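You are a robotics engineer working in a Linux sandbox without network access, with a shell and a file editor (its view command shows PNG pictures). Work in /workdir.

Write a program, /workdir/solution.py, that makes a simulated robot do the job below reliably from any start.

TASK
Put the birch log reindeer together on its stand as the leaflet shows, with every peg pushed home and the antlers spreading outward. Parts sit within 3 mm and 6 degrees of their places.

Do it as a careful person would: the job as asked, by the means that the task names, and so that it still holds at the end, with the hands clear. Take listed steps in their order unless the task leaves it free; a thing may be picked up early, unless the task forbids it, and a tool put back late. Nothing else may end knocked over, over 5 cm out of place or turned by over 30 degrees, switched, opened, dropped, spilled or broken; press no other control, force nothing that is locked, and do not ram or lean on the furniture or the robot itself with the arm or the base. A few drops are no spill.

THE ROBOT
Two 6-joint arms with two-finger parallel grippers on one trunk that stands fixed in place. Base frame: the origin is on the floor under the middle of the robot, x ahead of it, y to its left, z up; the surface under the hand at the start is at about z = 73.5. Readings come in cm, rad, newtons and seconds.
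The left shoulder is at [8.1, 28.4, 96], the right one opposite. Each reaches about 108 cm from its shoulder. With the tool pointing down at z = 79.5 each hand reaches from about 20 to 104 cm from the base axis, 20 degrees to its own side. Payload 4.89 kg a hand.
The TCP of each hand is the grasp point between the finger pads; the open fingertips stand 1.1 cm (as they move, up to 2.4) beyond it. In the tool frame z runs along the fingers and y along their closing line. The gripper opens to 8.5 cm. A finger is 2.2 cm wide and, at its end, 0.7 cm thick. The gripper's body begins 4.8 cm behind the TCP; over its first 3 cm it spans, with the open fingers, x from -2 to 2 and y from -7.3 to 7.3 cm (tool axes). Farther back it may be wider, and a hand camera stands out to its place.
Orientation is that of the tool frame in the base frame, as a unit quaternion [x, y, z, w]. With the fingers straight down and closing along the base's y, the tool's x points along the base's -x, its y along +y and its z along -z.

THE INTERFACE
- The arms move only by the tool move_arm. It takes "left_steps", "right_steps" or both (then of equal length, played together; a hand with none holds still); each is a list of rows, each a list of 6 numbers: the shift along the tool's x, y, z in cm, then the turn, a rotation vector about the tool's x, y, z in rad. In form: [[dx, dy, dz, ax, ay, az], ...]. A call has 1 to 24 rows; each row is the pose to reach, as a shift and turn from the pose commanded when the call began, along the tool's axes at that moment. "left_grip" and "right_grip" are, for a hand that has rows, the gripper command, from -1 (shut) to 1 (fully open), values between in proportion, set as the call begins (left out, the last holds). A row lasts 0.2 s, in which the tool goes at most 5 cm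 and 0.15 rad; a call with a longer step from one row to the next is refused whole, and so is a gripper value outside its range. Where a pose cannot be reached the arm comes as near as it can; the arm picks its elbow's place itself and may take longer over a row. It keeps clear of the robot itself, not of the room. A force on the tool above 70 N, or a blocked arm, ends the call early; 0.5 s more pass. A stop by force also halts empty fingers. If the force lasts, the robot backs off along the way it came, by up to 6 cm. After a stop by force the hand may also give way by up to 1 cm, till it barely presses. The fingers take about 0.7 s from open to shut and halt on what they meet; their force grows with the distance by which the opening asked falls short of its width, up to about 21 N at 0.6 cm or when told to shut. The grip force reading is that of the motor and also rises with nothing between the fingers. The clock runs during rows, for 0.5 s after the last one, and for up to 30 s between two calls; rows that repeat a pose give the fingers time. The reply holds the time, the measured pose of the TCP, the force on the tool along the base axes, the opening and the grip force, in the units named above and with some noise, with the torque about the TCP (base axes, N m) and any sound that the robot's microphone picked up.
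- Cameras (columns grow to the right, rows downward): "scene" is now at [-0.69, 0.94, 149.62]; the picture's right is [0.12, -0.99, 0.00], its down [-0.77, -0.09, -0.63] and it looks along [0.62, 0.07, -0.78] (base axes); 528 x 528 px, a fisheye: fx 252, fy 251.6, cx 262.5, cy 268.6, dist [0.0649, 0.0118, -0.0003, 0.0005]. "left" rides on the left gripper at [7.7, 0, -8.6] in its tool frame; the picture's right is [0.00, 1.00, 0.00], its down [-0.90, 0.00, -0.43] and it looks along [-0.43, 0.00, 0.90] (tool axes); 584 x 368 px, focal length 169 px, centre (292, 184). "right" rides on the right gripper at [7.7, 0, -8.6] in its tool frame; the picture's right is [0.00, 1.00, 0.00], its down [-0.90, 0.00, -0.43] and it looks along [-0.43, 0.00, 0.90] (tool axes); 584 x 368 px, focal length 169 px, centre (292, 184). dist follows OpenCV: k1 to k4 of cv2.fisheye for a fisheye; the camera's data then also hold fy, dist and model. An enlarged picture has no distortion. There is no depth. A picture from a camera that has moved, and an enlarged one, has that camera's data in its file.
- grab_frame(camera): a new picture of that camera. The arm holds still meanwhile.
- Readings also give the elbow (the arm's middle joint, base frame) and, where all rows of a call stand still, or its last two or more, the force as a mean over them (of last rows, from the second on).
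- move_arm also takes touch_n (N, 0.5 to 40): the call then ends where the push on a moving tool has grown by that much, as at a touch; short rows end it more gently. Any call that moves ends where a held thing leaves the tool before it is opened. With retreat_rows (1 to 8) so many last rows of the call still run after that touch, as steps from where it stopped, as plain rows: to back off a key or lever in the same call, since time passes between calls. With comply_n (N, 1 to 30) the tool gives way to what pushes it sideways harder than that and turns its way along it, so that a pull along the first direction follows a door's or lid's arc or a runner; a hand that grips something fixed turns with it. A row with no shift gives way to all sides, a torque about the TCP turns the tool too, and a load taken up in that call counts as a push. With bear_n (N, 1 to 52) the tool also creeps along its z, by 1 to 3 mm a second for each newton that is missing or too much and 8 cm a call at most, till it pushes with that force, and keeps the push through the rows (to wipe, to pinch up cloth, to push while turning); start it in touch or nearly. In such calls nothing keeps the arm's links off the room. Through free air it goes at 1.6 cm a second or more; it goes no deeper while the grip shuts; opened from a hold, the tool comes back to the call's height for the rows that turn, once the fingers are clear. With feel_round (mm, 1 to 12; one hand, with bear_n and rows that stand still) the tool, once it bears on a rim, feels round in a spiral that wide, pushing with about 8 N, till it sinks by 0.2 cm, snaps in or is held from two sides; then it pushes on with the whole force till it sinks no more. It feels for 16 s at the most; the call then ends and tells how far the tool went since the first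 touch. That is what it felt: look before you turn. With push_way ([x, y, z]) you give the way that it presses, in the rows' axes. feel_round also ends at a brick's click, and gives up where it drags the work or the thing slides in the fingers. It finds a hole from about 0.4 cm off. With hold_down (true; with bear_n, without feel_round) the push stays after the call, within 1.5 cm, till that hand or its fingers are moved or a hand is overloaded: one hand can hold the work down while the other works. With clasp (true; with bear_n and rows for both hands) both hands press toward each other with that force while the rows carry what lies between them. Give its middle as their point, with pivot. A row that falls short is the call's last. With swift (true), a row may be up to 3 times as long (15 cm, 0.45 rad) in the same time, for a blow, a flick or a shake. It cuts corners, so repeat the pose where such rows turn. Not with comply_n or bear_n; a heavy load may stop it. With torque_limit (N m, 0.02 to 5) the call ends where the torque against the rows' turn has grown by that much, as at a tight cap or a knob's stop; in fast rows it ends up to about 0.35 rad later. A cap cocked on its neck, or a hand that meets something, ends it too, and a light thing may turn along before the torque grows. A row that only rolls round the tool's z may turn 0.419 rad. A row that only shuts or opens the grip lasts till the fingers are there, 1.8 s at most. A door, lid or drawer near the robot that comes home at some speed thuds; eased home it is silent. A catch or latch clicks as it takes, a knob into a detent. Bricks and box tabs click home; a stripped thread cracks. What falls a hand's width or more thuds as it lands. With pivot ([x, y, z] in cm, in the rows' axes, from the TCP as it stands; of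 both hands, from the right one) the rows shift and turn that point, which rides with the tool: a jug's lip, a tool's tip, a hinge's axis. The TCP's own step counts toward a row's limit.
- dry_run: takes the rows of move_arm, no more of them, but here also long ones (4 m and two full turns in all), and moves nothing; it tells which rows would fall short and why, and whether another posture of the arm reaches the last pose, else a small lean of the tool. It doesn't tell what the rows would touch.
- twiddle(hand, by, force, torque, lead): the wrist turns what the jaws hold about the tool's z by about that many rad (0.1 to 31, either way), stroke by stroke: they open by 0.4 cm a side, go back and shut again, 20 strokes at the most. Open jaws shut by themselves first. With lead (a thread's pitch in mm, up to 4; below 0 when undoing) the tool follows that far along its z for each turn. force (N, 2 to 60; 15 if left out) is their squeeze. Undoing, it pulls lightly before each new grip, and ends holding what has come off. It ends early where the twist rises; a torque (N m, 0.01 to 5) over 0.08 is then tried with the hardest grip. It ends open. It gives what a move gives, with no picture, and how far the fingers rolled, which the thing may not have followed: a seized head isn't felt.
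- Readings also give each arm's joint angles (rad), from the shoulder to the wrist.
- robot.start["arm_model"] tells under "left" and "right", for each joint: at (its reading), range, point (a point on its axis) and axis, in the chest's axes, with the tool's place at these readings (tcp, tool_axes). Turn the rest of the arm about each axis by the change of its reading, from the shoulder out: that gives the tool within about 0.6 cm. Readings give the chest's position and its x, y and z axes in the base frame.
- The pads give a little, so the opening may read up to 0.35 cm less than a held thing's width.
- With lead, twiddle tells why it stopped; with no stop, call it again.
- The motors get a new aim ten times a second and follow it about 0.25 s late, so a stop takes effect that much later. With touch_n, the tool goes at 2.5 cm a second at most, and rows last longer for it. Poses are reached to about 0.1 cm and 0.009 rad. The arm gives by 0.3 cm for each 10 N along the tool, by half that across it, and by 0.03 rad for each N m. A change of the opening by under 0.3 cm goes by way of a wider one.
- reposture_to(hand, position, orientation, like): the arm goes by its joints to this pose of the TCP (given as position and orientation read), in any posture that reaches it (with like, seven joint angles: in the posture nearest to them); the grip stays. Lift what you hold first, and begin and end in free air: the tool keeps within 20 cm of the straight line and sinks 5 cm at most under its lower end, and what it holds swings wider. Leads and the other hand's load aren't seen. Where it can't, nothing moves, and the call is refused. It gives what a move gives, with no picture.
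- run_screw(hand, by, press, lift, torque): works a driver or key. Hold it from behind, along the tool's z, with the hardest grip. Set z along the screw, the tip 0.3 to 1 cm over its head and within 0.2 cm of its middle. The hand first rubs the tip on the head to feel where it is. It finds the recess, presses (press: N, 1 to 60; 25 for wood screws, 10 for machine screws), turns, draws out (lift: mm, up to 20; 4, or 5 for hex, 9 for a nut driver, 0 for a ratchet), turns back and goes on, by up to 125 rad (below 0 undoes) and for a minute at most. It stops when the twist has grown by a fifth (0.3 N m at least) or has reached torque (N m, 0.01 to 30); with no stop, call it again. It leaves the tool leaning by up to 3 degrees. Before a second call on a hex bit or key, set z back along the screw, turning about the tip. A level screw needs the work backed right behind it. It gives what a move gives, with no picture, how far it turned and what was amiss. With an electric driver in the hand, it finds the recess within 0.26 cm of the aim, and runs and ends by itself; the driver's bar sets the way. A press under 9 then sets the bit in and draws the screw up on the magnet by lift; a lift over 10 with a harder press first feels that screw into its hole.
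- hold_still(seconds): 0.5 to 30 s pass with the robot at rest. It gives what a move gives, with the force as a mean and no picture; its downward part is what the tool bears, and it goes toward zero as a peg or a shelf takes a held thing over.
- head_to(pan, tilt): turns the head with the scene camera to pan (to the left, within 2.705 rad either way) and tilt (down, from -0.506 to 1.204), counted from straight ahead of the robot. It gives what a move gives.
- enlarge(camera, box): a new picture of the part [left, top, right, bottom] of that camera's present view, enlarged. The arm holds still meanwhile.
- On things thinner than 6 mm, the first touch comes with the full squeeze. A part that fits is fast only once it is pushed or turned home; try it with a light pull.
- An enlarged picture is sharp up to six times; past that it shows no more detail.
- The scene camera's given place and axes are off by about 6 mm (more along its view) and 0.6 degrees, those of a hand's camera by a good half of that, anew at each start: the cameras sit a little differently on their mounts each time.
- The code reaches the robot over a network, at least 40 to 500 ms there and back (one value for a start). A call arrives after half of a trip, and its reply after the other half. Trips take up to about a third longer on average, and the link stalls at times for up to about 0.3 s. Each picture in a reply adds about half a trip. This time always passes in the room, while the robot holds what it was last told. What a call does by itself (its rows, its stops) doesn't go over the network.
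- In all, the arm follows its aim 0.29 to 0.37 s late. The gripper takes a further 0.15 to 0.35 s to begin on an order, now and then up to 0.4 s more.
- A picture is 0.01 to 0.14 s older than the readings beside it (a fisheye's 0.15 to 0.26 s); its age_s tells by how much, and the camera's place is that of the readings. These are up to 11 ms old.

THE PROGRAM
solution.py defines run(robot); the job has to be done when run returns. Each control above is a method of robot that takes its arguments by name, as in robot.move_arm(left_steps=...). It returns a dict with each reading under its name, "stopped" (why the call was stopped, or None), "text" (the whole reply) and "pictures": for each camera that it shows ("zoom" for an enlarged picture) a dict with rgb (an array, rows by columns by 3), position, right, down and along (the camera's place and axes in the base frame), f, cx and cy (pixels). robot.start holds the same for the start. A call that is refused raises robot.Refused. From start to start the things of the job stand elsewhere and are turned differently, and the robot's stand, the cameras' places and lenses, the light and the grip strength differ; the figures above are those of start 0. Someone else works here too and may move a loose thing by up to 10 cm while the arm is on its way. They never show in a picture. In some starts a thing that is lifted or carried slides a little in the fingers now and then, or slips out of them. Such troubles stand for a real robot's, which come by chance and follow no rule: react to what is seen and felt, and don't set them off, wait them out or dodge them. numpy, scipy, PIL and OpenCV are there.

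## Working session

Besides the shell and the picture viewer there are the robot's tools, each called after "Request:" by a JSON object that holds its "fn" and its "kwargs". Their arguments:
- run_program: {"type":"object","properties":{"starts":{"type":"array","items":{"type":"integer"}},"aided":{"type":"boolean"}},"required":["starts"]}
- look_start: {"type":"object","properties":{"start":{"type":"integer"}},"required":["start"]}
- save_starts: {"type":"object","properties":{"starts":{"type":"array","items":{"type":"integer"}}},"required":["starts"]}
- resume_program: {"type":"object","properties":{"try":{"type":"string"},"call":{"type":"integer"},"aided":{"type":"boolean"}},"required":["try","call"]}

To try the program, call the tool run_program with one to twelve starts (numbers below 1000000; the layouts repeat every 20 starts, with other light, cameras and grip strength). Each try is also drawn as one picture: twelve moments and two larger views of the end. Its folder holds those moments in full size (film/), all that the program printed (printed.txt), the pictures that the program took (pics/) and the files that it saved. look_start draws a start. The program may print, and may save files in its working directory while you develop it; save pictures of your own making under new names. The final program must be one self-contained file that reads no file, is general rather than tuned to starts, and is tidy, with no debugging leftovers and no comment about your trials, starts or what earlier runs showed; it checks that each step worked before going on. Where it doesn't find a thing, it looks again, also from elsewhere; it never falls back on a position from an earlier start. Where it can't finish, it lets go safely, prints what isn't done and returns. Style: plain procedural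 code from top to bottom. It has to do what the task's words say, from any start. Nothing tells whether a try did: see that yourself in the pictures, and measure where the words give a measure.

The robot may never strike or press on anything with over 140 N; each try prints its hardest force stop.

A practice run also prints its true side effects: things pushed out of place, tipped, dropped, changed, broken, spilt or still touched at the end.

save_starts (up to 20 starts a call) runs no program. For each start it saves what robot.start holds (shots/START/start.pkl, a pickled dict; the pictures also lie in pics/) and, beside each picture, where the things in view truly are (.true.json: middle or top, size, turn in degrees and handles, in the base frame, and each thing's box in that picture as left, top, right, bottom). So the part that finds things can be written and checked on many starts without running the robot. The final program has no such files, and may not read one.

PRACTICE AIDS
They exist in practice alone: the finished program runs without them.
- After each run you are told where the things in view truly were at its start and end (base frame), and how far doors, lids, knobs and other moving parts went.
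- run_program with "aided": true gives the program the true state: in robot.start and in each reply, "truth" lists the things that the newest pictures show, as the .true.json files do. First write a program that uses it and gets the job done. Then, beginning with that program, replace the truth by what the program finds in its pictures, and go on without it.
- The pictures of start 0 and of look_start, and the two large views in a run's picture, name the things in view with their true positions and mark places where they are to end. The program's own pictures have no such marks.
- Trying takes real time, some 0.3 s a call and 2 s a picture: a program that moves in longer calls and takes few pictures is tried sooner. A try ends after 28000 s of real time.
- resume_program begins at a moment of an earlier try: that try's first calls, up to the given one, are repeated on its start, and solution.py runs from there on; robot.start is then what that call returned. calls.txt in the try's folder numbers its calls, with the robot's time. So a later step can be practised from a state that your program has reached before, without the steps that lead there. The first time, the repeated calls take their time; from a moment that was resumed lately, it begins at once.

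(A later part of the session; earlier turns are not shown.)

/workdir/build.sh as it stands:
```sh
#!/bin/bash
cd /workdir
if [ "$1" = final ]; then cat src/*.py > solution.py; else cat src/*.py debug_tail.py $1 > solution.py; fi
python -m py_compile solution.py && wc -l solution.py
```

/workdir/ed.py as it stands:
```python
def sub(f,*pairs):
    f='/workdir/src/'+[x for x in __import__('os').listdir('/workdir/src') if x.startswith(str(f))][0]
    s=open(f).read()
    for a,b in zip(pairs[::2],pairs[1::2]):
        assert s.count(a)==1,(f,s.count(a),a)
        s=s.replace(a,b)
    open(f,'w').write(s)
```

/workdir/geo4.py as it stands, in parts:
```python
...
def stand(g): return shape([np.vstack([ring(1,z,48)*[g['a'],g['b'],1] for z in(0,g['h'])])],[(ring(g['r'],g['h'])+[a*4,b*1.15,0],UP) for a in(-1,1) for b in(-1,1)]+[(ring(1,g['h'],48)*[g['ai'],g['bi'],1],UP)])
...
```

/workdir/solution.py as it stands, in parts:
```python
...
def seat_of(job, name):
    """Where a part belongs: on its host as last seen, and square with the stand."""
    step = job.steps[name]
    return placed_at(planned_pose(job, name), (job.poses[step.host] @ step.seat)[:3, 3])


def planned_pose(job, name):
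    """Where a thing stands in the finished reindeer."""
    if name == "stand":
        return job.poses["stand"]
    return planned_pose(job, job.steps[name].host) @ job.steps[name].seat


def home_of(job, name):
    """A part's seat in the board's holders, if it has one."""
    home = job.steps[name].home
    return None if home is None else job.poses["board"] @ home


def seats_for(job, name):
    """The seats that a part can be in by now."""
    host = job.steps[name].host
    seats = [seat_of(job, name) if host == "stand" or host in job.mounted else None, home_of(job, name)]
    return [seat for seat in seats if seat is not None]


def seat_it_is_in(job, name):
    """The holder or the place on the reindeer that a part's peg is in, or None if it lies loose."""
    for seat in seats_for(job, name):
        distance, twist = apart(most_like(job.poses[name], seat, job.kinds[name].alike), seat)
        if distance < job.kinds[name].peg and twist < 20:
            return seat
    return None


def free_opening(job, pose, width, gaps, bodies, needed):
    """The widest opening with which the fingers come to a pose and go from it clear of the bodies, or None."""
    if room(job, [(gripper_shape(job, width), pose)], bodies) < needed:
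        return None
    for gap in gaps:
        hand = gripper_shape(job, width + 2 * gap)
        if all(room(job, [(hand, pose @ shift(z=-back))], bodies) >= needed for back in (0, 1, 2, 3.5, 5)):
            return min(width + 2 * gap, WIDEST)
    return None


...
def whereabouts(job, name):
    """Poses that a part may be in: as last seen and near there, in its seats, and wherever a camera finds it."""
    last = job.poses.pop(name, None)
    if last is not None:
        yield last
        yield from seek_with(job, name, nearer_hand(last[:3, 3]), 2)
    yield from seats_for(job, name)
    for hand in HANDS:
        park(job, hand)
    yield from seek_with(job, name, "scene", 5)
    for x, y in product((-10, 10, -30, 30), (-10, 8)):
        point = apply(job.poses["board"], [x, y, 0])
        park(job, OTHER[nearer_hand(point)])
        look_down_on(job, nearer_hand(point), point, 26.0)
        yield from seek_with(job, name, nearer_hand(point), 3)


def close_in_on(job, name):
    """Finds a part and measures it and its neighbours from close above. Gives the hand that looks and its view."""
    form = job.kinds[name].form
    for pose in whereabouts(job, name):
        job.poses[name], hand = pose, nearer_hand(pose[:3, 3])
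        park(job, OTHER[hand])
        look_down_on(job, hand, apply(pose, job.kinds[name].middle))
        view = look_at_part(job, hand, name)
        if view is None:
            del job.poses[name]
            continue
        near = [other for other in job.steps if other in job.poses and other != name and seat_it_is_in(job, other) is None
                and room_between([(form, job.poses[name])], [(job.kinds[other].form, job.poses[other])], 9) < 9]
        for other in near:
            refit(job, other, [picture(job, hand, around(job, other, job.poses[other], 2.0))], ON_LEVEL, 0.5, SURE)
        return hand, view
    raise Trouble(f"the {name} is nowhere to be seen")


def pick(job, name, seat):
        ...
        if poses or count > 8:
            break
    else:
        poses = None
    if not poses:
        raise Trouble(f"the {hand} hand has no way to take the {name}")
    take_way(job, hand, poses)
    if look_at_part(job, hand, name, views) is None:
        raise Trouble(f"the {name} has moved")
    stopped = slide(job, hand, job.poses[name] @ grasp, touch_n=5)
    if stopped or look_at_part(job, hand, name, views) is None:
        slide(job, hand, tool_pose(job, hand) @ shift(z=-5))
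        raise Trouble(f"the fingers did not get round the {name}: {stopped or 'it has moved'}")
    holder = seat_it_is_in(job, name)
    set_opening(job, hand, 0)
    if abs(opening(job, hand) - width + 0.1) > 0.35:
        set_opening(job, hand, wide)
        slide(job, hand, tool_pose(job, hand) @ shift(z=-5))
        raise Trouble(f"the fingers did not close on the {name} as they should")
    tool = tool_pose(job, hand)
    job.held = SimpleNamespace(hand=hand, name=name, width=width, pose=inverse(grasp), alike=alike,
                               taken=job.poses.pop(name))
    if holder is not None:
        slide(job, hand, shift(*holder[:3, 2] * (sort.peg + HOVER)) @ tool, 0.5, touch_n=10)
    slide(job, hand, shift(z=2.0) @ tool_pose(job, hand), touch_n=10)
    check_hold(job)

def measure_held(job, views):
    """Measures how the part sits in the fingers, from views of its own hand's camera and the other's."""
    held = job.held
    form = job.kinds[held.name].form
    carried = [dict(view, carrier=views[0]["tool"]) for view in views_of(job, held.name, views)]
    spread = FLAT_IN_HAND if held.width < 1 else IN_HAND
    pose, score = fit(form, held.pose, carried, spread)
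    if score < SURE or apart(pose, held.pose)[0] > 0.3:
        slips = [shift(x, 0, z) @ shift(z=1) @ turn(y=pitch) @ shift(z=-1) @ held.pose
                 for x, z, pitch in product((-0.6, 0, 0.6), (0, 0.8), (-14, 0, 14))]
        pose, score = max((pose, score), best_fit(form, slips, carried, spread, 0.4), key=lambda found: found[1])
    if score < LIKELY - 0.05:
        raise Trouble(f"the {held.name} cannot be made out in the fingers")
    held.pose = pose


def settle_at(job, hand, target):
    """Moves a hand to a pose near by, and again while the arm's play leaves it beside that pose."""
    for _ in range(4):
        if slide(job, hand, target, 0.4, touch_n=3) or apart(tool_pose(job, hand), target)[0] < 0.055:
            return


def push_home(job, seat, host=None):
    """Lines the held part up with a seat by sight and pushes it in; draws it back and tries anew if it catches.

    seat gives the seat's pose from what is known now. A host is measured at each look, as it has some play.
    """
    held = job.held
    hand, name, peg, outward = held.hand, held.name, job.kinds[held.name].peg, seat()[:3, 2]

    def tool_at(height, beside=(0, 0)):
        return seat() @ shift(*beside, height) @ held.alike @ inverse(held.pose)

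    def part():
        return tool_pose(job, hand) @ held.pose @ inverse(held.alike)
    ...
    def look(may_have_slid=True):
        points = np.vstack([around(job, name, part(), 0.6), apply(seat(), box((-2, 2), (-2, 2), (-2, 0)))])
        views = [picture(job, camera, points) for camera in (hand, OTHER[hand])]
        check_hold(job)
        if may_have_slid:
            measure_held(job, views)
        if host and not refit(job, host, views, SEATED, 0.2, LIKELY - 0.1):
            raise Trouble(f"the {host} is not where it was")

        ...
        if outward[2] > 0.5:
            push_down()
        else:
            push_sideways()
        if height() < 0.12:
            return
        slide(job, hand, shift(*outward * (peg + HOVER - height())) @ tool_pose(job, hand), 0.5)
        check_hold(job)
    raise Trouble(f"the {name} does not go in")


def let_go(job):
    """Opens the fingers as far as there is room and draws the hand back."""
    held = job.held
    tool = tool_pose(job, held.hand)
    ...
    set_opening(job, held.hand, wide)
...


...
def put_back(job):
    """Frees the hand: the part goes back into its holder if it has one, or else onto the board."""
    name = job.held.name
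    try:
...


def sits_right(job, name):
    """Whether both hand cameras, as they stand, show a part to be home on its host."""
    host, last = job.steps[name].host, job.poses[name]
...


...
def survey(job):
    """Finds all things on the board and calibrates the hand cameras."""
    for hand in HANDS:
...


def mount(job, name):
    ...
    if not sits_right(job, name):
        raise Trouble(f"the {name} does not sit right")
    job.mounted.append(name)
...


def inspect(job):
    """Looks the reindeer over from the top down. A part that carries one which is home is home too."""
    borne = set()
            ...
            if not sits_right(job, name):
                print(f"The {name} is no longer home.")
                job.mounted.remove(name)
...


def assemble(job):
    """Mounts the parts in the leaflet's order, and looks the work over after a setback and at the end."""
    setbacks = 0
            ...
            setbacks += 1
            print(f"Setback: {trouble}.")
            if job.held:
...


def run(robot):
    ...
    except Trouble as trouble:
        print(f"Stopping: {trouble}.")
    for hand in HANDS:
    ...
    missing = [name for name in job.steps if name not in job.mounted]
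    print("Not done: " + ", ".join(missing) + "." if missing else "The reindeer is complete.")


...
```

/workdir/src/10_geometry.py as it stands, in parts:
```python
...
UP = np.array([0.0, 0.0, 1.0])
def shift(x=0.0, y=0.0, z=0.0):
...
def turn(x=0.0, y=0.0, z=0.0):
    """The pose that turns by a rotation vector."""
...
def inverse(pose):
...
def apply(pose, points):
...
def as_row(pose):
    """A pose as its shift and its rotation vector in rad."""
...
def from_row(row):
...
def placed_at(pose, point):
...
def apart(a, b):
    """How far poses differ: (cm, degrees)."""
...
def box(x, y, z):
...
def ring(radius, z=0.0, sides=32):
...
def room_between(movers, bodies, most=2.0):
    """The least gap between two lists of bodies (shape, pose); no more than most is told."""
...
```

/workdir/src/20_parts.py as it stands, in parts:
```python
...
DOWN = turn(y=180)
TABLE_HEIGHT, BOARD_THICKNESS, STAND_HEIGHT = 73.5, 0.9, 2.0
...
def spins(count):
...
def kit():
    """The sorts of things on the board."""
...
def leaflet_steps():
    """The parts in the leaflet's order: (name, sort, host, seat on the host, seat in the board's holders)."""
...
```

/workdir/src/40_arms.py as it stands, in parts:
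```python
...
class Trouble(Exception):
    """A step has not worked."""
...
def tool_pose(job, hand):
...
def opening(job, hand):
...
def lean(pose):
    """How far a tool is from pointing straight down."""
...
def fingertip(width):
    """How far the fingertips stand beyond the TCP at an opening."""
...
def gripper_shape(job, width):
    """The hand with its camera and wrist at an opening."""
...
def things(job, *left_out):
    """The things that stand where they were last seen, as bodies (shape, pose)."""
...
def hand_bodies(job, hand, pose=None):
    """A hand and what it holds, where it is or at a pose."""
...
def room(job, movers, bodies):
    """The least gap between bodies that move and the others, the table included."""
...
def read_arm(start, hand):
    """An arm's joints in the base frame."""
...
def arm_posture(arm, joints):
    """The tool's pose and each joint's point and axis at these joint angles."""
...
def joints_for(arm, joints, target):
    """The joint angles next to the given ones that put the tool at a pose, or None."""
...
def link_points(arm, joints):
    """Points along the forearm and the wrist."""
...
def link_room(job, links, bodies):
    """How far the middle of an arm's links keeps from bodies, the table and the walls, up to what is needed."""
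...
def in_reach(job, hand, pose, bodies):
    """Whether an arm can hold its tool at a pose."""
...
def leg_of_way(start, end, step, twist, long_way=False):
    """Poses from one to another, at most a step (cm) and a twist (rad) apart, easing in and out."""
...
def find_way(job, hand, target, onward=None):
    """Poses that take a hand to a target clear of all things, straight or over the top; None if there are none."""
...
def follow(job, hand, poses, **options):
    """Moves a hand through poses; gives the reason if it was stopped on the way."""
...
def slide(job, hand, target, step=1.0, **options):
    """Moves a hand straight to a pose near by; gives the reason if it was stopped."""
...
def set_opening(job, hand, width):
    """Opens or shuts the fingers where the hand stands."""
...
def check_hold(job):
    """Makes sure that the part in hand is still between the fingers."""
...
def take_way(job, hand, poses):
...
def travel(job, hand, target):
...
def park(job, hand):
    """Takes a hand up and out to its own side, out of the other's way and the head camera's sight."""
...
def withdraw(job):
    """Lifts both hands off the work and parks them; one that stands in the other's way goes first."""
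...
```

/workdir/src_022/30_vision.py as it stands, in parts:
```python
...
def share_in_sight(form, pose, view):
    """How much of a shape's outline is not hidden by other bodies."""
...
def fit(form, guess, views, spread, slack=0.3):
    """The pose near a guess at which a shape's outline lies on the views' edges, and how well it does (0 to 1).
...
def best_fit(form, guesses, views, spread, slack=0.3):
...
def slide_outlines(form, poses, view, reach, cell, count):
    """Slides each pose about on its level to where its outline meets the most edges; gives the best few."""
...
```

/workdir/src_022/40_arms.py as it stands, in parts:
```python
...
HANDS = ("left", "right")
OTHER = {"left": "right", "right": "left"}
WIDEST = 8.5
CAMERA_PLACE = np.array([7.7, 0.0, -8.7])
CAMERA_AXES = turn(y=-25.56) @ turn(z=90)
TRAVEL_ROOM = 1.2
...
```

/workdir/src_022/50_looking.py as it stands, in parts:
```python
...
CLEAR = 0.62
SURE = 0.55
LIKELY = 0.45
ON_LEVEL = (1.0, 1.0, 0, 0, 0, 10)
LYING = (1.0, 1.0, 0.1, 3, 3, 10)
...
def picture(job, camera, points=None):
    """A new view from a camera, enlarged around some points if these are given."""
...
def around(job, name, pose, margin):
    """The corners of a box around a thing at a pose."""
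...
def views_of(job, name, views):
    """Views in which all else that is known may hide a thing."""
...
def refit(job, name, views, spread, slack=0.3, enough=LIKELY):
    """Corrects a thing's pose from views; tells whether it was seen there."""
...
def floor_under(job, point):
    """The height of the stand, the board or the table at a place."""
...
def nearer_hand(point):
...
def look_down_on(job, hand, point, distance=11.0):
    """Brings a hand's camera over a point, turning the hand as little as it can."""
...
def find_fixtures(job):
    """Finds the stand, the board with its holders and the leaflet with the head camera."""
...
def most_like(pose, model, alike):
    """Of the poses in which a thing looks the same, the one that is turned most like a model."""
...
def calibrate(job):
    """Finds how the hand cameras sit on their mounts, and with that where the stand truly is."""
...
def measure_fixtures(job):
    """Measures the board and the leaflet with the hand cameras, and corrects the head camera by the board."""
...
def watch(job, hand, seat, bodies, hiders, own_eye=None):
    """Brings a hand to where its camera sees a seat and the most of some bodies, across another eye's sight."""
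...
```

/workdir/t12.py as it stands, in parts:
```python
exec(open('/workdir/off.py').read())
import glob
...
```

```bash
cd /workdir; cat > /tmp/e3.py <<'E'
from ed import sub
sub(40,
'''    for hand in HANDS * 2:
        lifted = shift(z=5) @ tool_pose(job, hand)
        if lifted[2, 3] < TABLE_HEIGHT + 17:
            slide(job, hand, lifted, touch_n=10)
''','''    for hand in HANDS * 2:
        lifted = shift(z=4) @ tool_pose(job, hand)
        before, after = (room(job, hand_bodies(job, hand, pose), things(job)) for pose in (None, lifted))
        if lifted[2, 3] < TABLE_HEIGHT + 15 and after >= min(before, 0.5):
            slide(job, hand, lifted, touch_n=10)
''',
'''        job.held = None
        raise Trouble(f"the {held.name} has left''','''        job.held = None
        job.fallen.add(held.name)
        raise Trouble(f"the {held.name} has left''',
'''    """By how much a posture lacks room: at the links, the joints' limits and the wrist's dead point. 0 is ample."""''',
'''    """The shares of room that a posture lacks at its links, its joints' limits and the wrist's dead point."""''',
'''    return np.minimum([link_room(job, link_points(arm, joints), bodies) / LINK_ROOM, to_limits / 0.1, to_dead_point / 0.35], 1) - 1''',
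'''    shares = [link_room(job, link_points(arm, joints), bodies) / LINK_ROOM, to_limits / 0.1, to_dead_point / 0.35]
    return 1 - np.minimum(shares, 1)''',
'def posture_margin(','def room_lacking(',
'return not posture_margin(','return not room_lacking(',
'''    lacking = posture_margin(job, arm, joints, bodies)
    allowed = np.where(lacking < 0, lacking - 0.1, 0)
''','''    lacking = room_lacking(job, arm, joints, bodies)
    allowed = lacking + 0.1 * (lacking > 0)
''',
'np.any(posture_margin(job, arm, joints, bodies) < allowed)','np.any(room_lacking(job, arm, joints, bodies) > allowed)',
)
sub(50,
'''SEATED = (0.1, 0.1, 0.1, 3, 3, 3)
''','''LEANING = (1.0, 1.0, 0.3, 8, 8, 10)
WATCH_HEIGHT = TABLE_HEIGHT + 11
''',
'''def recognise(job, name, view, point):
    """The pose in which a loose part best explains a view around a point, and its score."""''',
'''def recognise(job, name, view, point, may_lean=False):
    """The pose in which a loose part best explains a view around a point, and its score."""''',
'''    best = (None, 0.0)
    for rests, spread in ((sort.rests[:1], ON_LEVEL), (sort.rests[1:], LYING)):
        for floor in sorted(floors, reverse=True):
            if not rests or best[1] >= CLEAR:
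                break
            poses = [shift(*point[:2], floor) @ spin @ rest for rest in rests for spin in spins(36)]
            for guess in slide_outlines(sort.form, poses, view, reach, reach / 10, 6):
                pose, score = fit(sort.form, guess, [view], spread, reach / 10)
                if score > best[1] + 0.02 and abs(floor_under(job, apply(pose, sort.middle)) - floor) < 0.1 \\
                        and share_in_sight(sort.form, pose, view) > 0.5:
                    best = (pose, score)
    return best
''','''    trials = [(sort.rests[:1], ON_LEVEL)] * (name not in job.fallen) + [(sort.rests, LYING)] + [(sort.leanings, LEANING)] * may_lean
    best = (None, 0.0)
    for rests, spread in trials:
        to_beat = best[1] + 0.02
        for floor in floors:
            poses = [shift(*point[:2], floor) @ spin @ rest for rest in rests for spin in spins(36)]
            for guess in slide_outlines(sort.form, poses, view, reach, reach / 10, 6 + len(rests) // 4):
                pose, score = fit(sort.form, guess, [view], spread, reach / 10)
                borne = spread == LEANING or abs(floor_under(job, apply(pose, sort.middle)) - floor) < 0.1
                if score > to_beat and borne and share_in_sight(sort.form, pose, view) > 0.5:
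                    best, to_beat = (pose, score), score
        if best[1] >= CLEAR + 0.08 * (name in job.fallen):
            break
    return best
''',
'''def seek_with(job, name, camera, tries):''','''def seek_with(job, name, camera, tries, enough=LIKELY):''',
'''if score >= LIKELY]


def nearer''','''if score >= enough]


def nearer''',
'''        pose = shift(*point) @ spin @ DOWN @ inverse(shift(-2, across * out, down))
''','''        pose = shift(*point) @ spin @ DOWN @ inverse(shift(-2, across * out, max(down, WATCH_HEIGHT - point[2])))
''',
'''room(job, hand_bodies(job, hand, pose), standing) > 1.8:''','''room(job, hand_bodies(job, hand, pose), standing) > TRAVEL_ROOM + 0.2:''',
)
E
python /tmp/e3.py; cat > src/60_handling.py <<'E'


# ---------------------------------------------------------------- where the parts are and belong


def planned_pose(job, name):
    """Where a thing stands in the finished reindeer."""
    if name == "stand":
        return job.poses["stand"]
    return planned_pose(job, job.steps[name].host) @ job.steps[name].seat


def seat_of(job, name):
    """Where a part belongs: on its host as last seen, and square with the stand."""
    step = job.steps[name]
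    return placed_at(planned_pose(job, name), (job.poses[step.host] @ step.seat)[:3, 3])


def home_of(job, name):
    """A part's seat in the board's holders, if it has one."""
    home = job.steps[name].home
    return None if home is None else job.poses["board"] @ home


def seats_for(job, name):
    """The seats that a part can be in by now."""
    host = job.steps[name].host
    seats = [seat_of(job, name) if host == "stand" or host in job.mounted else None, home_of(job, name)]
    return [seat for seat in seats if seat is not None]


def seat_it_is_in(job, name):
    """The holder or the place on the reindeer that a part's peg is in, or None if it lies loose."""
    for seat in seats_for(job, name):
        distance, twist = apart(most_like(job.poses[name], seat, job.kinds[name].alike), seat)
        if distance < job.kinds[name].peg and twist < 20:
            return seat
    return None


def find_loose_parts(job):
    """Looks with the head camera for the parts that are neither in a holder nor mounted."""
    for name in job.steps:
        if name not in job.mounted and (name not in job.poses or seat_it_is_in(job, name) is None):
            for pose in seek_with(job, name, "scene", 4)[:1]:
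                job.poses[name] = pose


def whereabouts(job, name):
    """Poses that a part may be in: as last seen and near there, in its seats, and wherever a camera finds it."""
    last = job.poses.pop(name, None)
    if last is not None:
        yield last
        yield from seek_with(job, name, nearer_hand(last[:3, 3]), 2)
    yield from seats_for(job, name)
    for enough in (LIKELY, FAINT):
        withdraw(job)
        yield from seek_with(job, name, "scene", 5, enough)[:3]
        for x, y in product((-10, 10, -30, 30), (-10, 8)):
            point = apply(job.poses["board"], [x, y, 0])
            park(job, OTHER[nearer_hand(point)])
            look_down_on(job, nearer_hand(point), point, 26.0)
            yield from seek_with(job, name, nearer_hand(point), 3, enough)[:2]


def first_look(job, hand, name):
    """Measures a part from above; gives the view, or None if the part is not where it was thought to be."""
    view = picture(job, hand, around(job, name, job.poses[name], 1.0))
    if seat_it_is_in(job, name) is not None:
        return view if refit(job, name, [view], (0.4, 0.4, 0, 2, 2, 2), 0.4) else None
    pose, score = recognise(job, name, view, apply(job.poses[name], job.kinds[name].middle), may_lean=True)
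    if score < SURE:
        return None
    job.poses[name] = pose
    return view


def still_there(job, hand, name, earlier):
    """Measures a part anew from where a hand is now, and tells whether that agrees with an earlier view."""
    view = picture(job, hand, around(job, name, job.poses[name], 1.0))
    spread = (0.3, 0.3, 0.3, 5, 5, 5) if name in job.fallen else (0.3, 0.3, 0.1, 3, 3, 5)
    return refit(job, name, [earlier, view], spread, 0.15) and \
        fit(job.kinds[name].form, job.poses[name], views_of(job, name, [view]), (0.05, 0.05, 0, 0, 0, 1), 0.05)[1] >= LIKELY


def close_in_on(job, name):
    """Finds a part and measures it and its neighbours from close above. Gives that view."""
    form = job.kinds[name].form
    for pose in whereabouts(job, name):
        job.poses[name], hand = pose, nearer_hand(pose[:3, 3])
        park(job, OTHER[hand])
        look_down_on(job, hand, apply(pose, job.kinds[name].middle))
        view = first_look(job, hand, name)
        if view is None:
            del job.poses[name]
            continue
        near = [other for other in job.steps if other in job.poses and other != name and seat_it_is_in(job, other) is None
                and room_between([(form, job.poses[name])], [(job.kinds[other].form, job.poses[other])], 9) < 9]
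        for other in near:
            refit(job, other, [picture(job, hand, around(job, other, job.poses[other], 2.0))], ON_LEVEL, 0.5, SURE)
        return view
    raise Trouble(f"the {name} is nowhere to be seen")


# ---------------------------------------------------------------- taking a part


def free_opening(job, pose, width, gaps, bodies, needed):
    """The widest opening with which the fingers come to a pose and go from it clear of the bodies, or None."""
    if room(job, [(gripper_shape(job, width), pose)], bodies) < needed:
        return None
    for gap in gaps:
        hand = gripper_shape(job, width + 2 * gap)
        if all(room(job, [(hand, pose @ shift(z=-back))], bodies) >= needed for back in (0, 1, 2, 3.5, 5)):
            return min(width + 2 * gap, WIDEST)
    return None


def grasps_on(job, name, pose):
    """The ways to take a part in a pose with the fingertips off the floor: tool poses in its frame, widths, costs."""
    grasps, widths, depths, costs = job.kinds[name].grasps
    tools = pose @ grasps
    across, closing, along, height = tools[:, 2].T
    lowest = height + depths * along - 1.1 * np.abs(across) - (widths / 2 + 0.72) * np.abs(closing)
    floor = floor_under(job, apply(pose, job.kinds[name].middle))
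    short = np.maximum(floor + 0.13 - lowest, 0) / np.maximum(-along, 0.1)
    keep = (lean(tools) < 77) & (np.abs(closing) < 0.75) & (short < depths)
    grasps = grasps.copy()
    grasps[:, :3, 3] += grasps[:, :3, 2] * (depths - short - fingertip(widths))[:, None]
    return grasps[keep], widths[keep], (costs + (lean(tools) / 20) ** 2 + 0.3 * short)[keep]


def ending_costs(tools):
    """How awkward it is to put a part down with these tool poses."""
    return np.where(lean(tools) < 95, (lean(tools) / 20) ** 2 + apart(tools, DOWN)[1] / 200, np.inf)


def can_end(job, hand, tool, width, bodies, needed):
    return free_opening(job, tool, width, (0.3,), bodies, needed) is not None and in_reach(job, hand, tool, bodies)


def plans_for(job, hand, name, pose, ends, end_costs=0.0, patience=250):
    """Ways for a hand to take a part from a pose to one of several others, the best first."""
    form, others = job.kinds[name].form, things(job, name)
    grasps, widths, costs = grasps_on(job, name, pose)
    starts, endings = pose @ grasps, ends @ grasps[:, None]
    costs = (costs + apart(tool_pose(job, hand), starts)[1] / 200)[:, None] + ending_costs(endings) + end_costs
    order = np.argsort(costs, axis=None)[:np.isfinite(costs).sum()]
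    for needed in (0.3, 0.1):
        openings, endable = {}, {}
        for i, j in zip(*np.unravel_index(order, costs.shape)):
            key = (widths[i], *endings[i, j, :3].round(1).ravel())
            if len(openings) + len(endable) > patience:
                break
            if not endable.get(key, True):
                continue
            if i not in openings:
                wide = free_opening(job, starts[i], widths[i], (1.1, 0.7, 0.35), others, needed)
                fits = wide and room_between([(gripper_shape(job, widths[i] + 0.5), starts[i])], [(form, pose)]) > 0
                openings[i] = wide if fits and in_reach(job, hand, starts[i], others) else None
            if openings[i] and key not in endable:
                endable[key] = can_end(job, hand, endings[i, j], widths[i], others, needed)
            if openings[i] and endable[key]:
                yield SimpleNamespace(hand=hand, grasp=grasps[i], width=widths[i], wide=openings[i], end=ends[j], cost=costs[i, j])
                openings[i] = None


def approach(job, name, ends, end_costs=0.0):
    """Brings a hand before a grasp with which a part can go to one of some poses. Gives the plan, or None."""
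    pose = job.poses[name]
    nearer = nearer_hand(pose[:3, 3])
    for hand in (nearer, OTHER[nearer]):
        for plan in islice(plans_for(job, hand, name, pose, ends, end_costs), 10):
            park(job, OTHER[hand])
            set_opening(job, hand, plan.wide)
            poses = find_way(job, hand, pose @ plan.grasp @ shift(z=-5), pose @ plan.grasp)
            if poses:
                take_way(job, hand, poses)
                return plan
    return None


def pick(job, name, plan, view):
    """Takes a part from before its grasp and lifts it clear."""
    hand = plan.hand
    if not still_there(job, hand, name, view):
        raise Trouble(f"the {name} has moved")
    stopped = slide(job, hand, job.poses[name] @ plan.grasp, touch_n=5)
    if stopped or not still_there(job, hand, name, view):
        slide(job, hand, tool_pose(job, hand) @ shift(z=-5))
        raise Trouble(f"the fingers did not get round the {name}: {stopped or 'it has moved'}")
    holder = seat_it_is_in(job, name)
    set_opening(job, hand, 0)
    if abs(opening(job, hand) - plan.width + 0.1) > 0.35:
        set_opening(job, hand, plan.wide)
        slide(job, hand, tool_pose(job, hand) @ shift(z=-5))
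        raise Trouble(f"the fingers did not close on the {name} as they should")
    job.held = SimpleNamespace(hand=hand, name=name, width=plan.width, pose=inverse(plan.grasp))
    del job.poses[name]
    if holder is not None:
        slide(job, hand, shift(*holder[:3, 2] * (job.kinds[name].peg + HOVER)) @ tool_pose(job, hand), 0.5, touch_n=10)
    slide(job, hand, shift(z=2.3) @ tool_pose(job, hand), touch_n=10)
    check_hold(job)


# ---------------------------------------------------------------- putting a part in or down

IN_HAND = (0.4, 0.1, 0.5, 3, 8, 3)
FLAT_IN_HAND = (0.4, 0, 0.5, 0, 8, 0)
HOVER = 1.3


def measure_held(job, views):
    """Measures how the part sits in the fingers, from views of its own hand's camera and the other's."""
    held = job.held
    form = job.kinds[held.name].form
    carried = [dict(view, carrier=views[0]["tool"]) for view in views_of(job, held.name, views)]
    spread = FLAT_IN_HAND if held.width < 0.7 else IN_HAND
    pose, score = fit(form, held.pose, carried, spread)
    if score < SURE or apart(pose, held.pose)[0] > 0.3:
        slips = [shift(x, 0, z) @ shift(z=1) @ turn(y=pitch) @ shift(z=-1) @ held.pose
                 for x, z, pitch in product((-0.6, 0, 0.6), (0, 0.8), (-14, 0, 14))]
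        pose, score = max((pose, score), best_fit(form, slips, carried, spread, 0.4), key=lambda found: found[1])
    if score < LIKELY - 0.05:
        raise Trouble(f"the {held.name} cannot be made out in the fingers")
    held.pose = pose


def measure_host(job, host, views, pushed=None):
    """Measures a mounted part within its play; a push from the side may have tipped it further. Tells if it is seen."""
    planned = planned_pose(job, host)
    if pushed is None:
        guesses, spread = [planned, job.poses[host]], (0.15, 0.15, 0, 1, 1, 3)
    else:
        guesses, spread = [shift(*give * (pushed + 0.2 * UP)) @ planned for give in np.arange(0, 1.1, 0.25)], (0.15, 0.15, 0.1, 3, 3, 3)
    pose, score = best_fit(job.kinds[host].form, guesses, views_of(job, host, views), spread, 0.2)
    if score >= FAINT:
        job.poses[host] = pose
    return score >= FAINT


def carry_to(job, ends, offset):
    """Carries the held part to an offset from the handiest of some poses, and tells which of them that is."""
    held = job.held
    tools = ends @ inverse(held.pose)
    costs = ending_costs(tools)
    for needed in (0.3, 0.1, -0.1):
        for i in np.argsort(costs)[:np.isfinite(costs).sum()]:
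            if can_end(job, held.hand, tools[i], held.width, things(job), needed):
                poses = find_way(job, held.hand, shift(*offset) @ tools[i], tools[i])
                if poses:
                    take_way(job, held.hand, poses)
                    return i
    raise Trouble(f"there is no way to carry the {held.name} to its place")


def settle_at(job, hand, target):
    """Moves a hand to a pose near by, and again while the arm's play leaves it beside that pose."""
    for _ in range(4):
        if slide(job, hand, target, 0.4, touch_n=3) or apart(tool_pose(job, hand), target)[0] < 0.055:
            return


def push_home(job, seat, host=None):
    """Lines the held part up with a seat by sight and pushes it in; draws it back and tries anew if it catches.

    seat gives the seat's pose from what is known now. A host is measured at each look, as it has some play.
    """
    held = job.held
    hand, name, sort, outward = held.hand, held.name, job.kinds[held.name], seat()[:3, 2]
    alike = sort.alike[carry_to(job, seat() @ sort.alike, outward * (sort.peg + HOVER + 0.7))]

    def tool_at(height, beside=(0, 0)):
        return seat() @ shift(*beside, height) @ alike @ inverse(held.pose)

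    def part():
        return tool_pose(job, hand) @ held.pose @ inverse(alike)

    def height():
        return (inverse(seat()) @ part())[2, 3]

    def push_to(end, force):
        start, way = tool_pose(job, hand), np.arange(0.1, max(height() - end, 0.1) + 0.05, 0.1)
        follow(job, hand, [shift(*-outward * depth) @ start for depth in way], touch_n=force)

    def look(at_part=True, at_host=True):
        points = np.vstack([around(job, name, part(), 0.6), apply(seat(), box((-2, 2), (-2, 2), (-2, 0)))])
        views = [picture(job, camera, points) for camera in (hand, OTHER[hand])]
        check_hold(job)
        if at_part:
            measure_held(job, views)
        if at_host and host and not measure_host(job, host, views, None if outward[2] > 0.5 else -outward):
            raise Trouble(f"the {host} is not where it was")

    def push_down():
        for beside in [(0, 0), (0, 0), *ring(0.07, sides=4)[:, :2]]:
            settle_at(job, hand, tool_at(sort.peg + 0.25, beside))
            push_to(-0.3, 6.0)
            if height() < sort.peg - 0.3:
                break
        look(at_host=False)

    def push_sideways():
        """Such a push tips the reindeer before it is felt, so it goes by sight and a little at a time."""
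        settle_at(job, hand, tool_at(sort.peg + 0.2))
        for stage in (sort.peg - 0.4, 0.45, -0.1, -0.15):
            push_to(stage, 2.0)
            look(at_part=stage > 0.5)
            if not 0.08 < height() < max(stage, 0.15) + 0.2:
                break

    own_hand, load = hand_bodies(job, hand)
    watch(job, OTHER[hand], seat(), [load] + ([(job.kinds[host].form, job.poses[host])] if host else []), [own_hand],
          (tool_pose(job, hand) @ job.mounts[hand])[:3, 3])
    for _ in range(12):
        for _ in range(4):
            look()
            distance, twist = apart(tool_pose(job, hand), tool_at(sort.peg + HOVER))
            if distance < 0.9 and twist < 3:
                break
            travel(job, hand, tool_at(sort.peg + HOVER))
        if outward[2] > 0.5:
            push_down()
        else:
            push_sideways()
        if height() < 0.14:
            return
        slide(job, hand, shift(*outward * (sort.peg + HOVER - height())) @ tool_pose(job, hand), 0.5)
        check_hold(job)
    raise Trouble(f"the {name} does not go in")


def let_go(job):
    """Opens the fingers as far as there is room and draws the hand back."""
    held = job.held
    tool = tool_pose(job, held.hand)
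    wide = free_opening(job, tool, held.width, (0.8, 0.5), things(job), 0.1) or held.width + 0.6
    set_opening(job, held.hand, wide)
    job.poses[held.name], job.held = tool @ held.pose, None
    slide(job, held.hand, tool @ shift(z=-5.5), touch_n=5)


def resting_places(job, name, near):
    """The poses in which a part stays put on a roomy spot of the board near a point."""
    board = job.poses["board"]
    points = np.vstack([apply(pose, form["probes"]) for form, pose in things(job, name)])
    points = points[points[:, 2] > board[2, 3] + 0.3, :2]
    spot = max(apply(board, box(range(-36, 37, 3), range(-12, 7, 3), [0])),
               key=lambda spot: min(np.linalg.norm(points - spot[:2], axis=1).min(), 12) - 0.08 * np.linalg.norm(spot - near))
    return np.array([shift(*spot) @ spin @ rest for rest in job.kinds[name].rests for spin in spins(8)])


def lower_and_let_go(job, most):
    """Lowers the held part till it touches down, and lets go."""
    job.fallen.add(job.held.name)
    slide(job, job.held.hand, shift(z=-most) @ tool_pose(job, job.held.hand), 0.4, touch_n=3)
    let_go(job)


def put_back(job):
    """Frees the hand: the part goes back into its holder if it has one, or else onto the board."""
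    name, hand = job.held.name, job.held.hand
    try:
        if home_of(job, name) is not None:
            push_home(job, lambda: home_of(job, name))
            return let_go(job)
    except Trouble as trouble:
        print(f"The {name} does not go into its holder: {trouble}.")
    try:
        if job.held:
            park(job, OTHER[hand])
            carry_to(job, resting_places(job, name, tool_pose(job, hand)[:3, 3]), 2.5 * UP)
    except Trouble as trouble:
        print(f"The {name} does not get to a free spot: {trouble}.")
    if job.held:
        lower_and_let_go(job, tool_pose(job, hand)[2, 3] - TABLE_HEIGHT)


def turn_over(job, name, view):
    """Moves a part that cannot go to its place as it lies: into its holder, or to a free spot and a handier side."""
    sort, home = job.kinds[name], home_of(job, name)
    plan = home is not None and seat_it_is_in(job, name) is None and approach(job, name, home @ sort.alike)
    if plan:
        pick(job, name, plan, view)
        return put_back(job)
    places, seats = resting_places(job, name, job.poses[name][:3, 3]), seat_of(job, name) @ sort.alike
    onward = [next(plans_for(job, nearer_hand(place[:3, 3]), name, place, seats, patience=12), None) for place in places]
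    plan = approach(job, name, places, np.array([60.0 if each is None else each.cost for each in onward]))
    if not plan:
        raise Trouble(f"there is no way to take the {name}")
    pick(job, name, plan, view)
    carry_to(job, plan.end[None], 2.5 * UP)
    lower_and_let_go(job, 4.0)


def sits_right(job, name):
    """Whether both hand cameras, as they stand, show a part to be home on its host."""
    host, last = job.steps[name].host, job.poses[name]
    views = [picture(job, camera, around(job, name, seat_of(job, name), 1.5)) for camera in HANDS]
    if host in ("body", "head"):
        measure_host(job, host, views)
    job.poses[name] = seat = seat_of(job, name)
    play, sway = {"body": (0.1, 3), "head": (0.08, 3), "nose": (0.02, 0)}.get(name, (0.01, 3))
    if not refit(job, name, views, np.r_[play + 0.2 * np.abs(seat[:3, 2]), sway, sway, sway], 0.25):
        job.poses[name] = last
        return False
    distance, twist = apart(job.poses[name], seat)
    return distance < 0.2 + play and twist < 8
E
cat > src/70_run.py <<'E'


# ---------------------------------------------------------------- the job

MOST_TRIES = 16


def new_job(robot):
    """All that is known and done so far."""
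    sorts = kit()
    steps = {name: SimpleNamespace(sort=sort, host=host, seat=seat, home=home)
             for name, sort, host, seat, home in leaflet_steps()}
    return SimpleNamespace(
        robot=robot, reading=robot.start, settled=None, grippers={},
        arms={hand: read_arm(robot.start, hand) for hand in HANDS},
        mounts={hand: shift(*CAMERA_PLACE) @ CAMERA_AXES for hand in HANDS}, head=None, head_error=np.eye(4),
        steps=steps, kinds={**sorts, **{name: sorts[step.sort] for name, step in steps.items()}},
        poses={}, held=None, mounted=[], fallen=set(), shaken=False)


def survey(job):
    """Finds all things on the board and calibrates the hand cameras."""
    for tries_left in (2, 1, 0):
        try:
            for hand in HANDS:
                slide(job, hand, placed_at(tool_pose(job, hand), [*tool_pose(job, hand)[:2, 3], 110]), 3.0)
                park(job, hand)
            find_fixtures(job)
            calibrate(job)
            measure_fixtures(job)
            break
        except Trouble as trouble:
            if not tries_left:
                raise
            print(f"Setback: {trouble}.")
    job.poses.update({name: home_of(job, name) for name, step in job.steps.items() if step.home is not None})
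    find_loose_parts(job)


def mount(job, name):
    """Takes a part, pushes it into its place and checks that it stays there. One that lies badly is only turned over."""
    view = close_in_on(job, name)
    plan = approach(job, name, seat_of(job, name) @ job.kinds[name].alike)
    if not plan:
        return turn_over(job, name, view)
    pick(job, name, plan, view)
    job.shaken = True
    push_home(job, lambda: seat_of(job, name), job.steps[name].host)
    let_go(job)
    if not sits_right(job, name):
        job.fallen.add(name)
        raise Trouble(f"the {name} does not sit right")
    job.mounted.append(name)
    job.shaken = len(job.mounted) == len(job.steps)


def inspect(job):
    """Looks the reindeer over from the top down. A part that carries one which is home is home too."""
    borne = set()
    for name in reversed(list(job.mounted)):
        if name not in borne:
            seat = seat_of(job, name)
            watch(job, "left", seat, [(job.kinds[name].form, seat)], [])
            watch(job, "right", seat, [(job.kinds[name].form, seat)], [], (tool_pose(job, "left") @ job.mounts["left"])[:3, 3])
            if not sits_right(job, name):
                print(f"The {name} is no longer home.")
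                job.mounted.remove(name)
                job.fallen.add(name)
                continue
        borne.update([other for other in job.steps if job.steps[other].sort == "leg"] if name == "body" else [job.steps[name].host])
    job.shaken = False


def recover(job):
    """Frees the hands after a setback and sees where the loose parts are now."""
    try:
        if job.held:
            put_back(job)
        withdraw(job)
        find_loose_parts(job)
    except Trouble as trouble:
        print(f"After that, {trouble}.")


def assemble(job):
    """Mounts the parts in the leaflet's order, and looks the work over after a setback and at the end."""
    furthest, tries = 0, 0
    while job.shaken or len(job.mounted) < len(job.steps):
        furthest, tries = (len(job.mounted), 1) if len(job.mounted) > furthest else (furthest, tries + 1)
        if tries > MOST_TRIES:
            raise Trouble("the work does not get any further")
        try:
            if job.shaken:
                inspect(job)
            else:
                mount(job, next(name for name in job.steps if name not in job.mounted))
        except Trouble as trouble:
            print(f"Setback: {trouble}.")
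            recover(job)


def run(robot):
    job = new_job(robot)
    try:
        survey(job)
        assemble(job)
    except Trouble as trouble:
        print(f"Stopping: {trouble}.")
    try:
        withdraw(job)
    except Trouble as trouble:
        print(f"The hands are not both parked: {trouble}.")
    missing = [name for name in job.steps if name not in job.mounted]
    print("Not done: " + ", ".join(missing) + "." if missing else "The reindeer is complete.")
E
python - <<'E'
import sys; sys.path.insert(0,'/workdir')
from ed import sub
sub(10,'from itertools import product','from itertools import islice, product')
sub(50,'LIKELY = 0.45\n','LIKELY = 0.45\nFAINT = 0.35\n')
E
./build.sh
```

```text
1747 solution.py
```

```bash
cd /workdir; python - <<'E'
from ed import sub
sub(50,'''    job.head_error = stand @ inverse(job.poses["stand"])
    job.poses = {name: job.head_error @ pose for name, pose in job.poses.items()}
''','''    correction = stand @ inverse(job.poses["stand"])
    job.head_error = correction @ job.head_error
    job.poses = {name: correction @ pose for name, pose in job.poses.items()}
''')
sub(60,'''    for needed in (0.3, 0.1, -0.1):
        for i in np.argsort(costs)[:np.isfinite(costs).sum()]:
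            if can_end(job, held.hand, tools[i], held.width, things(job), needed):
                poses = find_way(job, held.hand, shift(*offset) @ tools[i], tools[i])
                if poses:
                    take_way(job, held.hand, poses)
                    return i
''','''    handy = (i for needed in (0.3, 0.1, -0.1) for i in np.argsort(costs)[:np.isfinite(costs).sum()]
             if can_end(job, held.hand, tools[i], held.width, things(job), needed))
    for i in islice(handy, 12):
        poses = find_way(job, held.hand, shift(*offset) @ tools[i], tools[i])
        if poses:
            take_way(job, held.hand, poses)
            return i
''')
E
cat > off.py <<'E'
exec(open('/workdir/dev2.py').read())
class FakeRobot:
    class Refused(Exception): pass
    def dry_run(s,**k): return dict(text='ok')
    def move_arm(s,**k):
        job=s.job
        for h in HANDS:
            if h+'_steps' in k:
                T0=tool_pose(job,h)
                for row in k[h+'_steps']: set_hand(job,h,T0@from_row(np.array(row)))
                if h+'_grip' in k: job.reading[h+'_gripper_width']=(k[h+'_grip']+1)/2*8.5
        return dict(job.reading,stopped=None)
def fromtp(v):
    return placed_at(turn(*v[3:])@DOWN,v[:3])
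def tp(T):
    r=as_row(T@inverse(DOWN)); return np.r_[T[:3,3],np.degrees(r[3:])].round(0)
def set_hand(job,hand,T,w=None,via=None):
    arm=job.arms[hand]; j=np.array(job.reading.get(hand+'_joint angles',arm.at))
    a=arm_posture(arm,j)[0]
    for p in leg_of_way(a,T,6,.3):
        k=joints_for(arm,j,p)
        if k is not None: j=k
    job.reading[hand+'_joint angles']=j; job.reading[hand+'_position']=T[:3,3]; job.reading[hand+'_orientation']=Rotation.from_matrix(T[:3,:3]).as_quat()
    if w is not None: job.reading[hand+'_gripper_width']=w
_K=kit(); kit=lambda:_K; _G={}
def states(run): return sorted(int(f.split('_')[-1][:-4]) for f in glob.glob(f'/workdir/runs/{run}/state_*'))
def load(run,call_):
    st=pickle.load(open(f'/workdir/runs/{run}/state_{call_}.pkl','rb'))
    r=FakeRobot(); r.start=dict(pictures=st.pop('cams'))
    global read_arm
    ra=read_arm; read_arm=lambda *a:None
    job=new_job(r); read_arm=ra; r.job=job
    vars(job).update(st); job.reading={}; job.grippers=_G
    for h in HANDS: set_hand(job,h,arm_posture(job.arms[h],job.arms[h].at)[0],3)
    return job
E
cat > t19.py <<'E'
exec(open('/workdir/off.py').read())
rng=np.random.default_rng(int(sys.argv[1])); N=int(sys.argv[2]); names=sys.argv[3].split(',')
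def fake_pick(job,name,plan,view=None):
    set_hand(job,plan.hand,job.poses[name]@plan.grasp,plan.width)
    job.held=SimpleNamespace(hand=plan.hand,name=name,width=plan.width,pose=inverse(plan.grasp)); holder=seat_it_is_in(job,name); del job.poses[name]
    notes.append(f"{plan.hand[0]} w{plan.width} lean {lean(tool_pose(job,plan.hand)):.0f}")
    if holder is not None: slide(job, plan.hand, shift(*holder[:3, 2] * (job.kinds[name].peg + HOVER)) @ tool_pose(job, plan.hand))
    slide(job,plan.hand,shift(z=2.3)@tool_pose(job,plan.hand))
def fake_push(job,seat,host=None):
    held=job.held; sort=job.kinds[held.name]; hand=held.hand
    alike = sort.alike[carry_to(job, seat() @ sort.alike, seat()[:3,2] * (sort.peg + HOVER + 0.7))]
    own_hand, load_ = hand_bodies(job, hand)
    watch(job, OTHER[hand], seat(), [load_] + ([(job.kinds[host].form, job.poses[host])] if host else []), [own_hand],(tool_pose(job, hand) @ job.mounts[hand])[:3, 3])
    set_hand(job,hand,seat()@alike@inverse(held.pose)); notes.append(f"-> {'seat' if host else 'holder'} {lean(tool_pose(job,hand)):.0f};")
def fake_lower(job,most):
    set_hand(job,job.held.hand,shift(z=-2.5)@tool_pose(job,job.held.hand)); notes.append(f"-> rest {-(tool_pose(job,job.held.hand)@job.held.pose)[2,:3].round(1)} {lean(tool_pose(job,job.held.hand)):.0f};"); let_go(job)
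def fake_close(job,name):
    hand=nearer_hand(job.poses[name][:3,3]); park(job,OTHER[hand]); look_down_on(job,hand,apply(job.poses[name],job.kinds[name].middle))
pick,push_home,lower_and_let_go,close_in_on=fake_pick,fake_push,fake_lower,fake_close
sits_right=lambda *a:True
order=[s[0] for s in leaflet_steps()]
for n in range(N):
    name=names[n%len(names)]; run='022_start%d'%rng.choice([6,7,8,10]); job=load(run,states(run)[order.index(name)])
    sort=job.kinds[name]; B=job.poses['board']
    if len(sys.argv)<5:
      while True:
        p=apply(B,[rng.uniform(-25,5) if name in('body','head','nose') else rng.uniform(-5,30),rng.uniform(-12,12),0]); p[2]=floor_under(job,p)
        rest=sort.rests[rng.integers(len(sort.rests) if name!='antler' else 2)]
        T=shift(*p)@turn(z=rng.uniform(0,360))@rest
        if room_between([(sort.form,shift(z=0.3)@T)],things(job,name))>0.1: break
      job.poses[name]=T
    T=job.poses[name]
    notes=[f"{name} {apply(inverse(B),apply(T,sort.middle))[:2].round(0)} down {-T[2,:3].round(1)}:"]; t=time.time()
    try:
        for k in range(4):
            mount(job,name)
            if name in job.mounted: break
        else: notes.append('LOOP')
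        withdraw(job)
    except Trouble as e: notes.append('FAIL '+str(e))
    print(' '.join(notes).replace('  ',' '),f'{time.time()-t:.0f}s',flush=True)
E
python t19.py 0 10 "leg 1,leg 2,leg 3,leg 4,body,neck,head,first antler,second antler,nose" std > /tmp/a.txt & python t19.py 1 16 "leg 2,leg 4,neck,nose" > /tmp/b.txt; wait; cat /tmp/a.txt /tmp/b.txt
```

```text
leg 1 [18. 7.] down [ 0. -0. -1.]: r w1.6 lean 0 -> seat 0; 4s
leg 2 [22. 7.] down [-0. 0. -1.]: r w1.6 lean 0 -> seat 0; 4s
leg 3 [27. 7.] down [-0. 0. -1.]: r w1.6 lean 0 -> seat 1; 4s
leg 4 [32. 7.] down [-0. 0. -1.]: r w1.6 lean 0 -> seat 0; 4s
body [-29. 12.] down [-0. 0. -1.]: l w5.4 lean 0 -> seat 0; 4s
neck [-13. -12.] down [ 0. 0. -1.]: l w2.3 lean 0 -> seat 0; 5s
head [ 9. -14.] down [ 0. 0. -1.]: r w4.0 lean 0 -> seat 0; 4s
first antler [30. -6.] down [-0. 0. -1.]: r w0.6 lean 0 -> seat 0; 4s
second antler [25. -8.] down [ 0. -0. -1.]: r w0.6 lean 0 -> seat 0; 4s
nose [-32. -7.] down [-1. -0. -0.]: l w1.8 lean 0 -> seat 0; 4s
leg 2 [ 6. -2.] down [-0.3 -1.  0. ]: l w1.6 lean 33 -> seat 60; 5s
leg 4 [21. 1.] down [-0.3 -1.  0. ]: r w1.6 lean 30 -> seat 60; 6s
neck [ 9. -7.] down [-0.7 0.7 -0. ]: l w2.3 lean 45 -> seat 45; 7s
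nose [-17. -0.] down [-0.5 -0.8 -0.3]: l w1.8 lean 1 -> seat 14; 5s
leg 2 [20. 1.] down [-0.3 -1.  0. ]: r w1.6 lean 30 -> seat 60; FAIL there is no free way for the right hand 6s
leg 4 [29. 0.] down [-0.3 -1.  0. ]: r w1.6 lean 30 FAIL there is no way to carry the leg 4 to its place 12s
neck [4. 8.] down [ 0.4 -0.9 -0. ]: r w2.3 lean 31 -> seat 60; 8s
nose [-2. -8.] down [0.1 0.1 1. ]: FAIL there is no way to take the nose 63s
leg 2 [23. -7.] down [-0.3 -1.  0. ]: FAIL there is no way to take the leg 2 15s
leg 4 [ 2. -10.] down [-0.3 -1.  0. ]: l w1.6 lean 15 -> seat 75; 8s
neck [26. -1.] down [ 0.4 -0.9 -0. ]: r w2.3 lean 31 -> seat 60; 6s
nose [-17. -7.] down [0.1 0.1 1. ]: l w1.8 lean 4 -> rest [0.1 0.1 1. ] 4; l w1.8 lean 4 -> rest [0.1 0.1 1. ] 4; l w1.8 lean 4 -> rest [0.1 0.1 1. ] 4; l w1.8 lean 4 -> rest [0.1 0.1 1. ] 4; LOOP 219s
leg 2 [26. -2.] down [-0.3 -1.  0. ]: r w1.6 lean 45 FAIL there is no way to carry the leg 2 to its place 6s
leg 4 [22. -7.] down [-0.3 -1.  0. ]: r w1.6 lean 45 -> seat 45; 4s
neck [-3. 8.] down [-0. -1. -0.]: l w2.3 lean 30 -> seat 60; 5s
nose [-15.  5.] down [0.1 0.1 1. ]: FAIL there is no way to take the nose 66s
```

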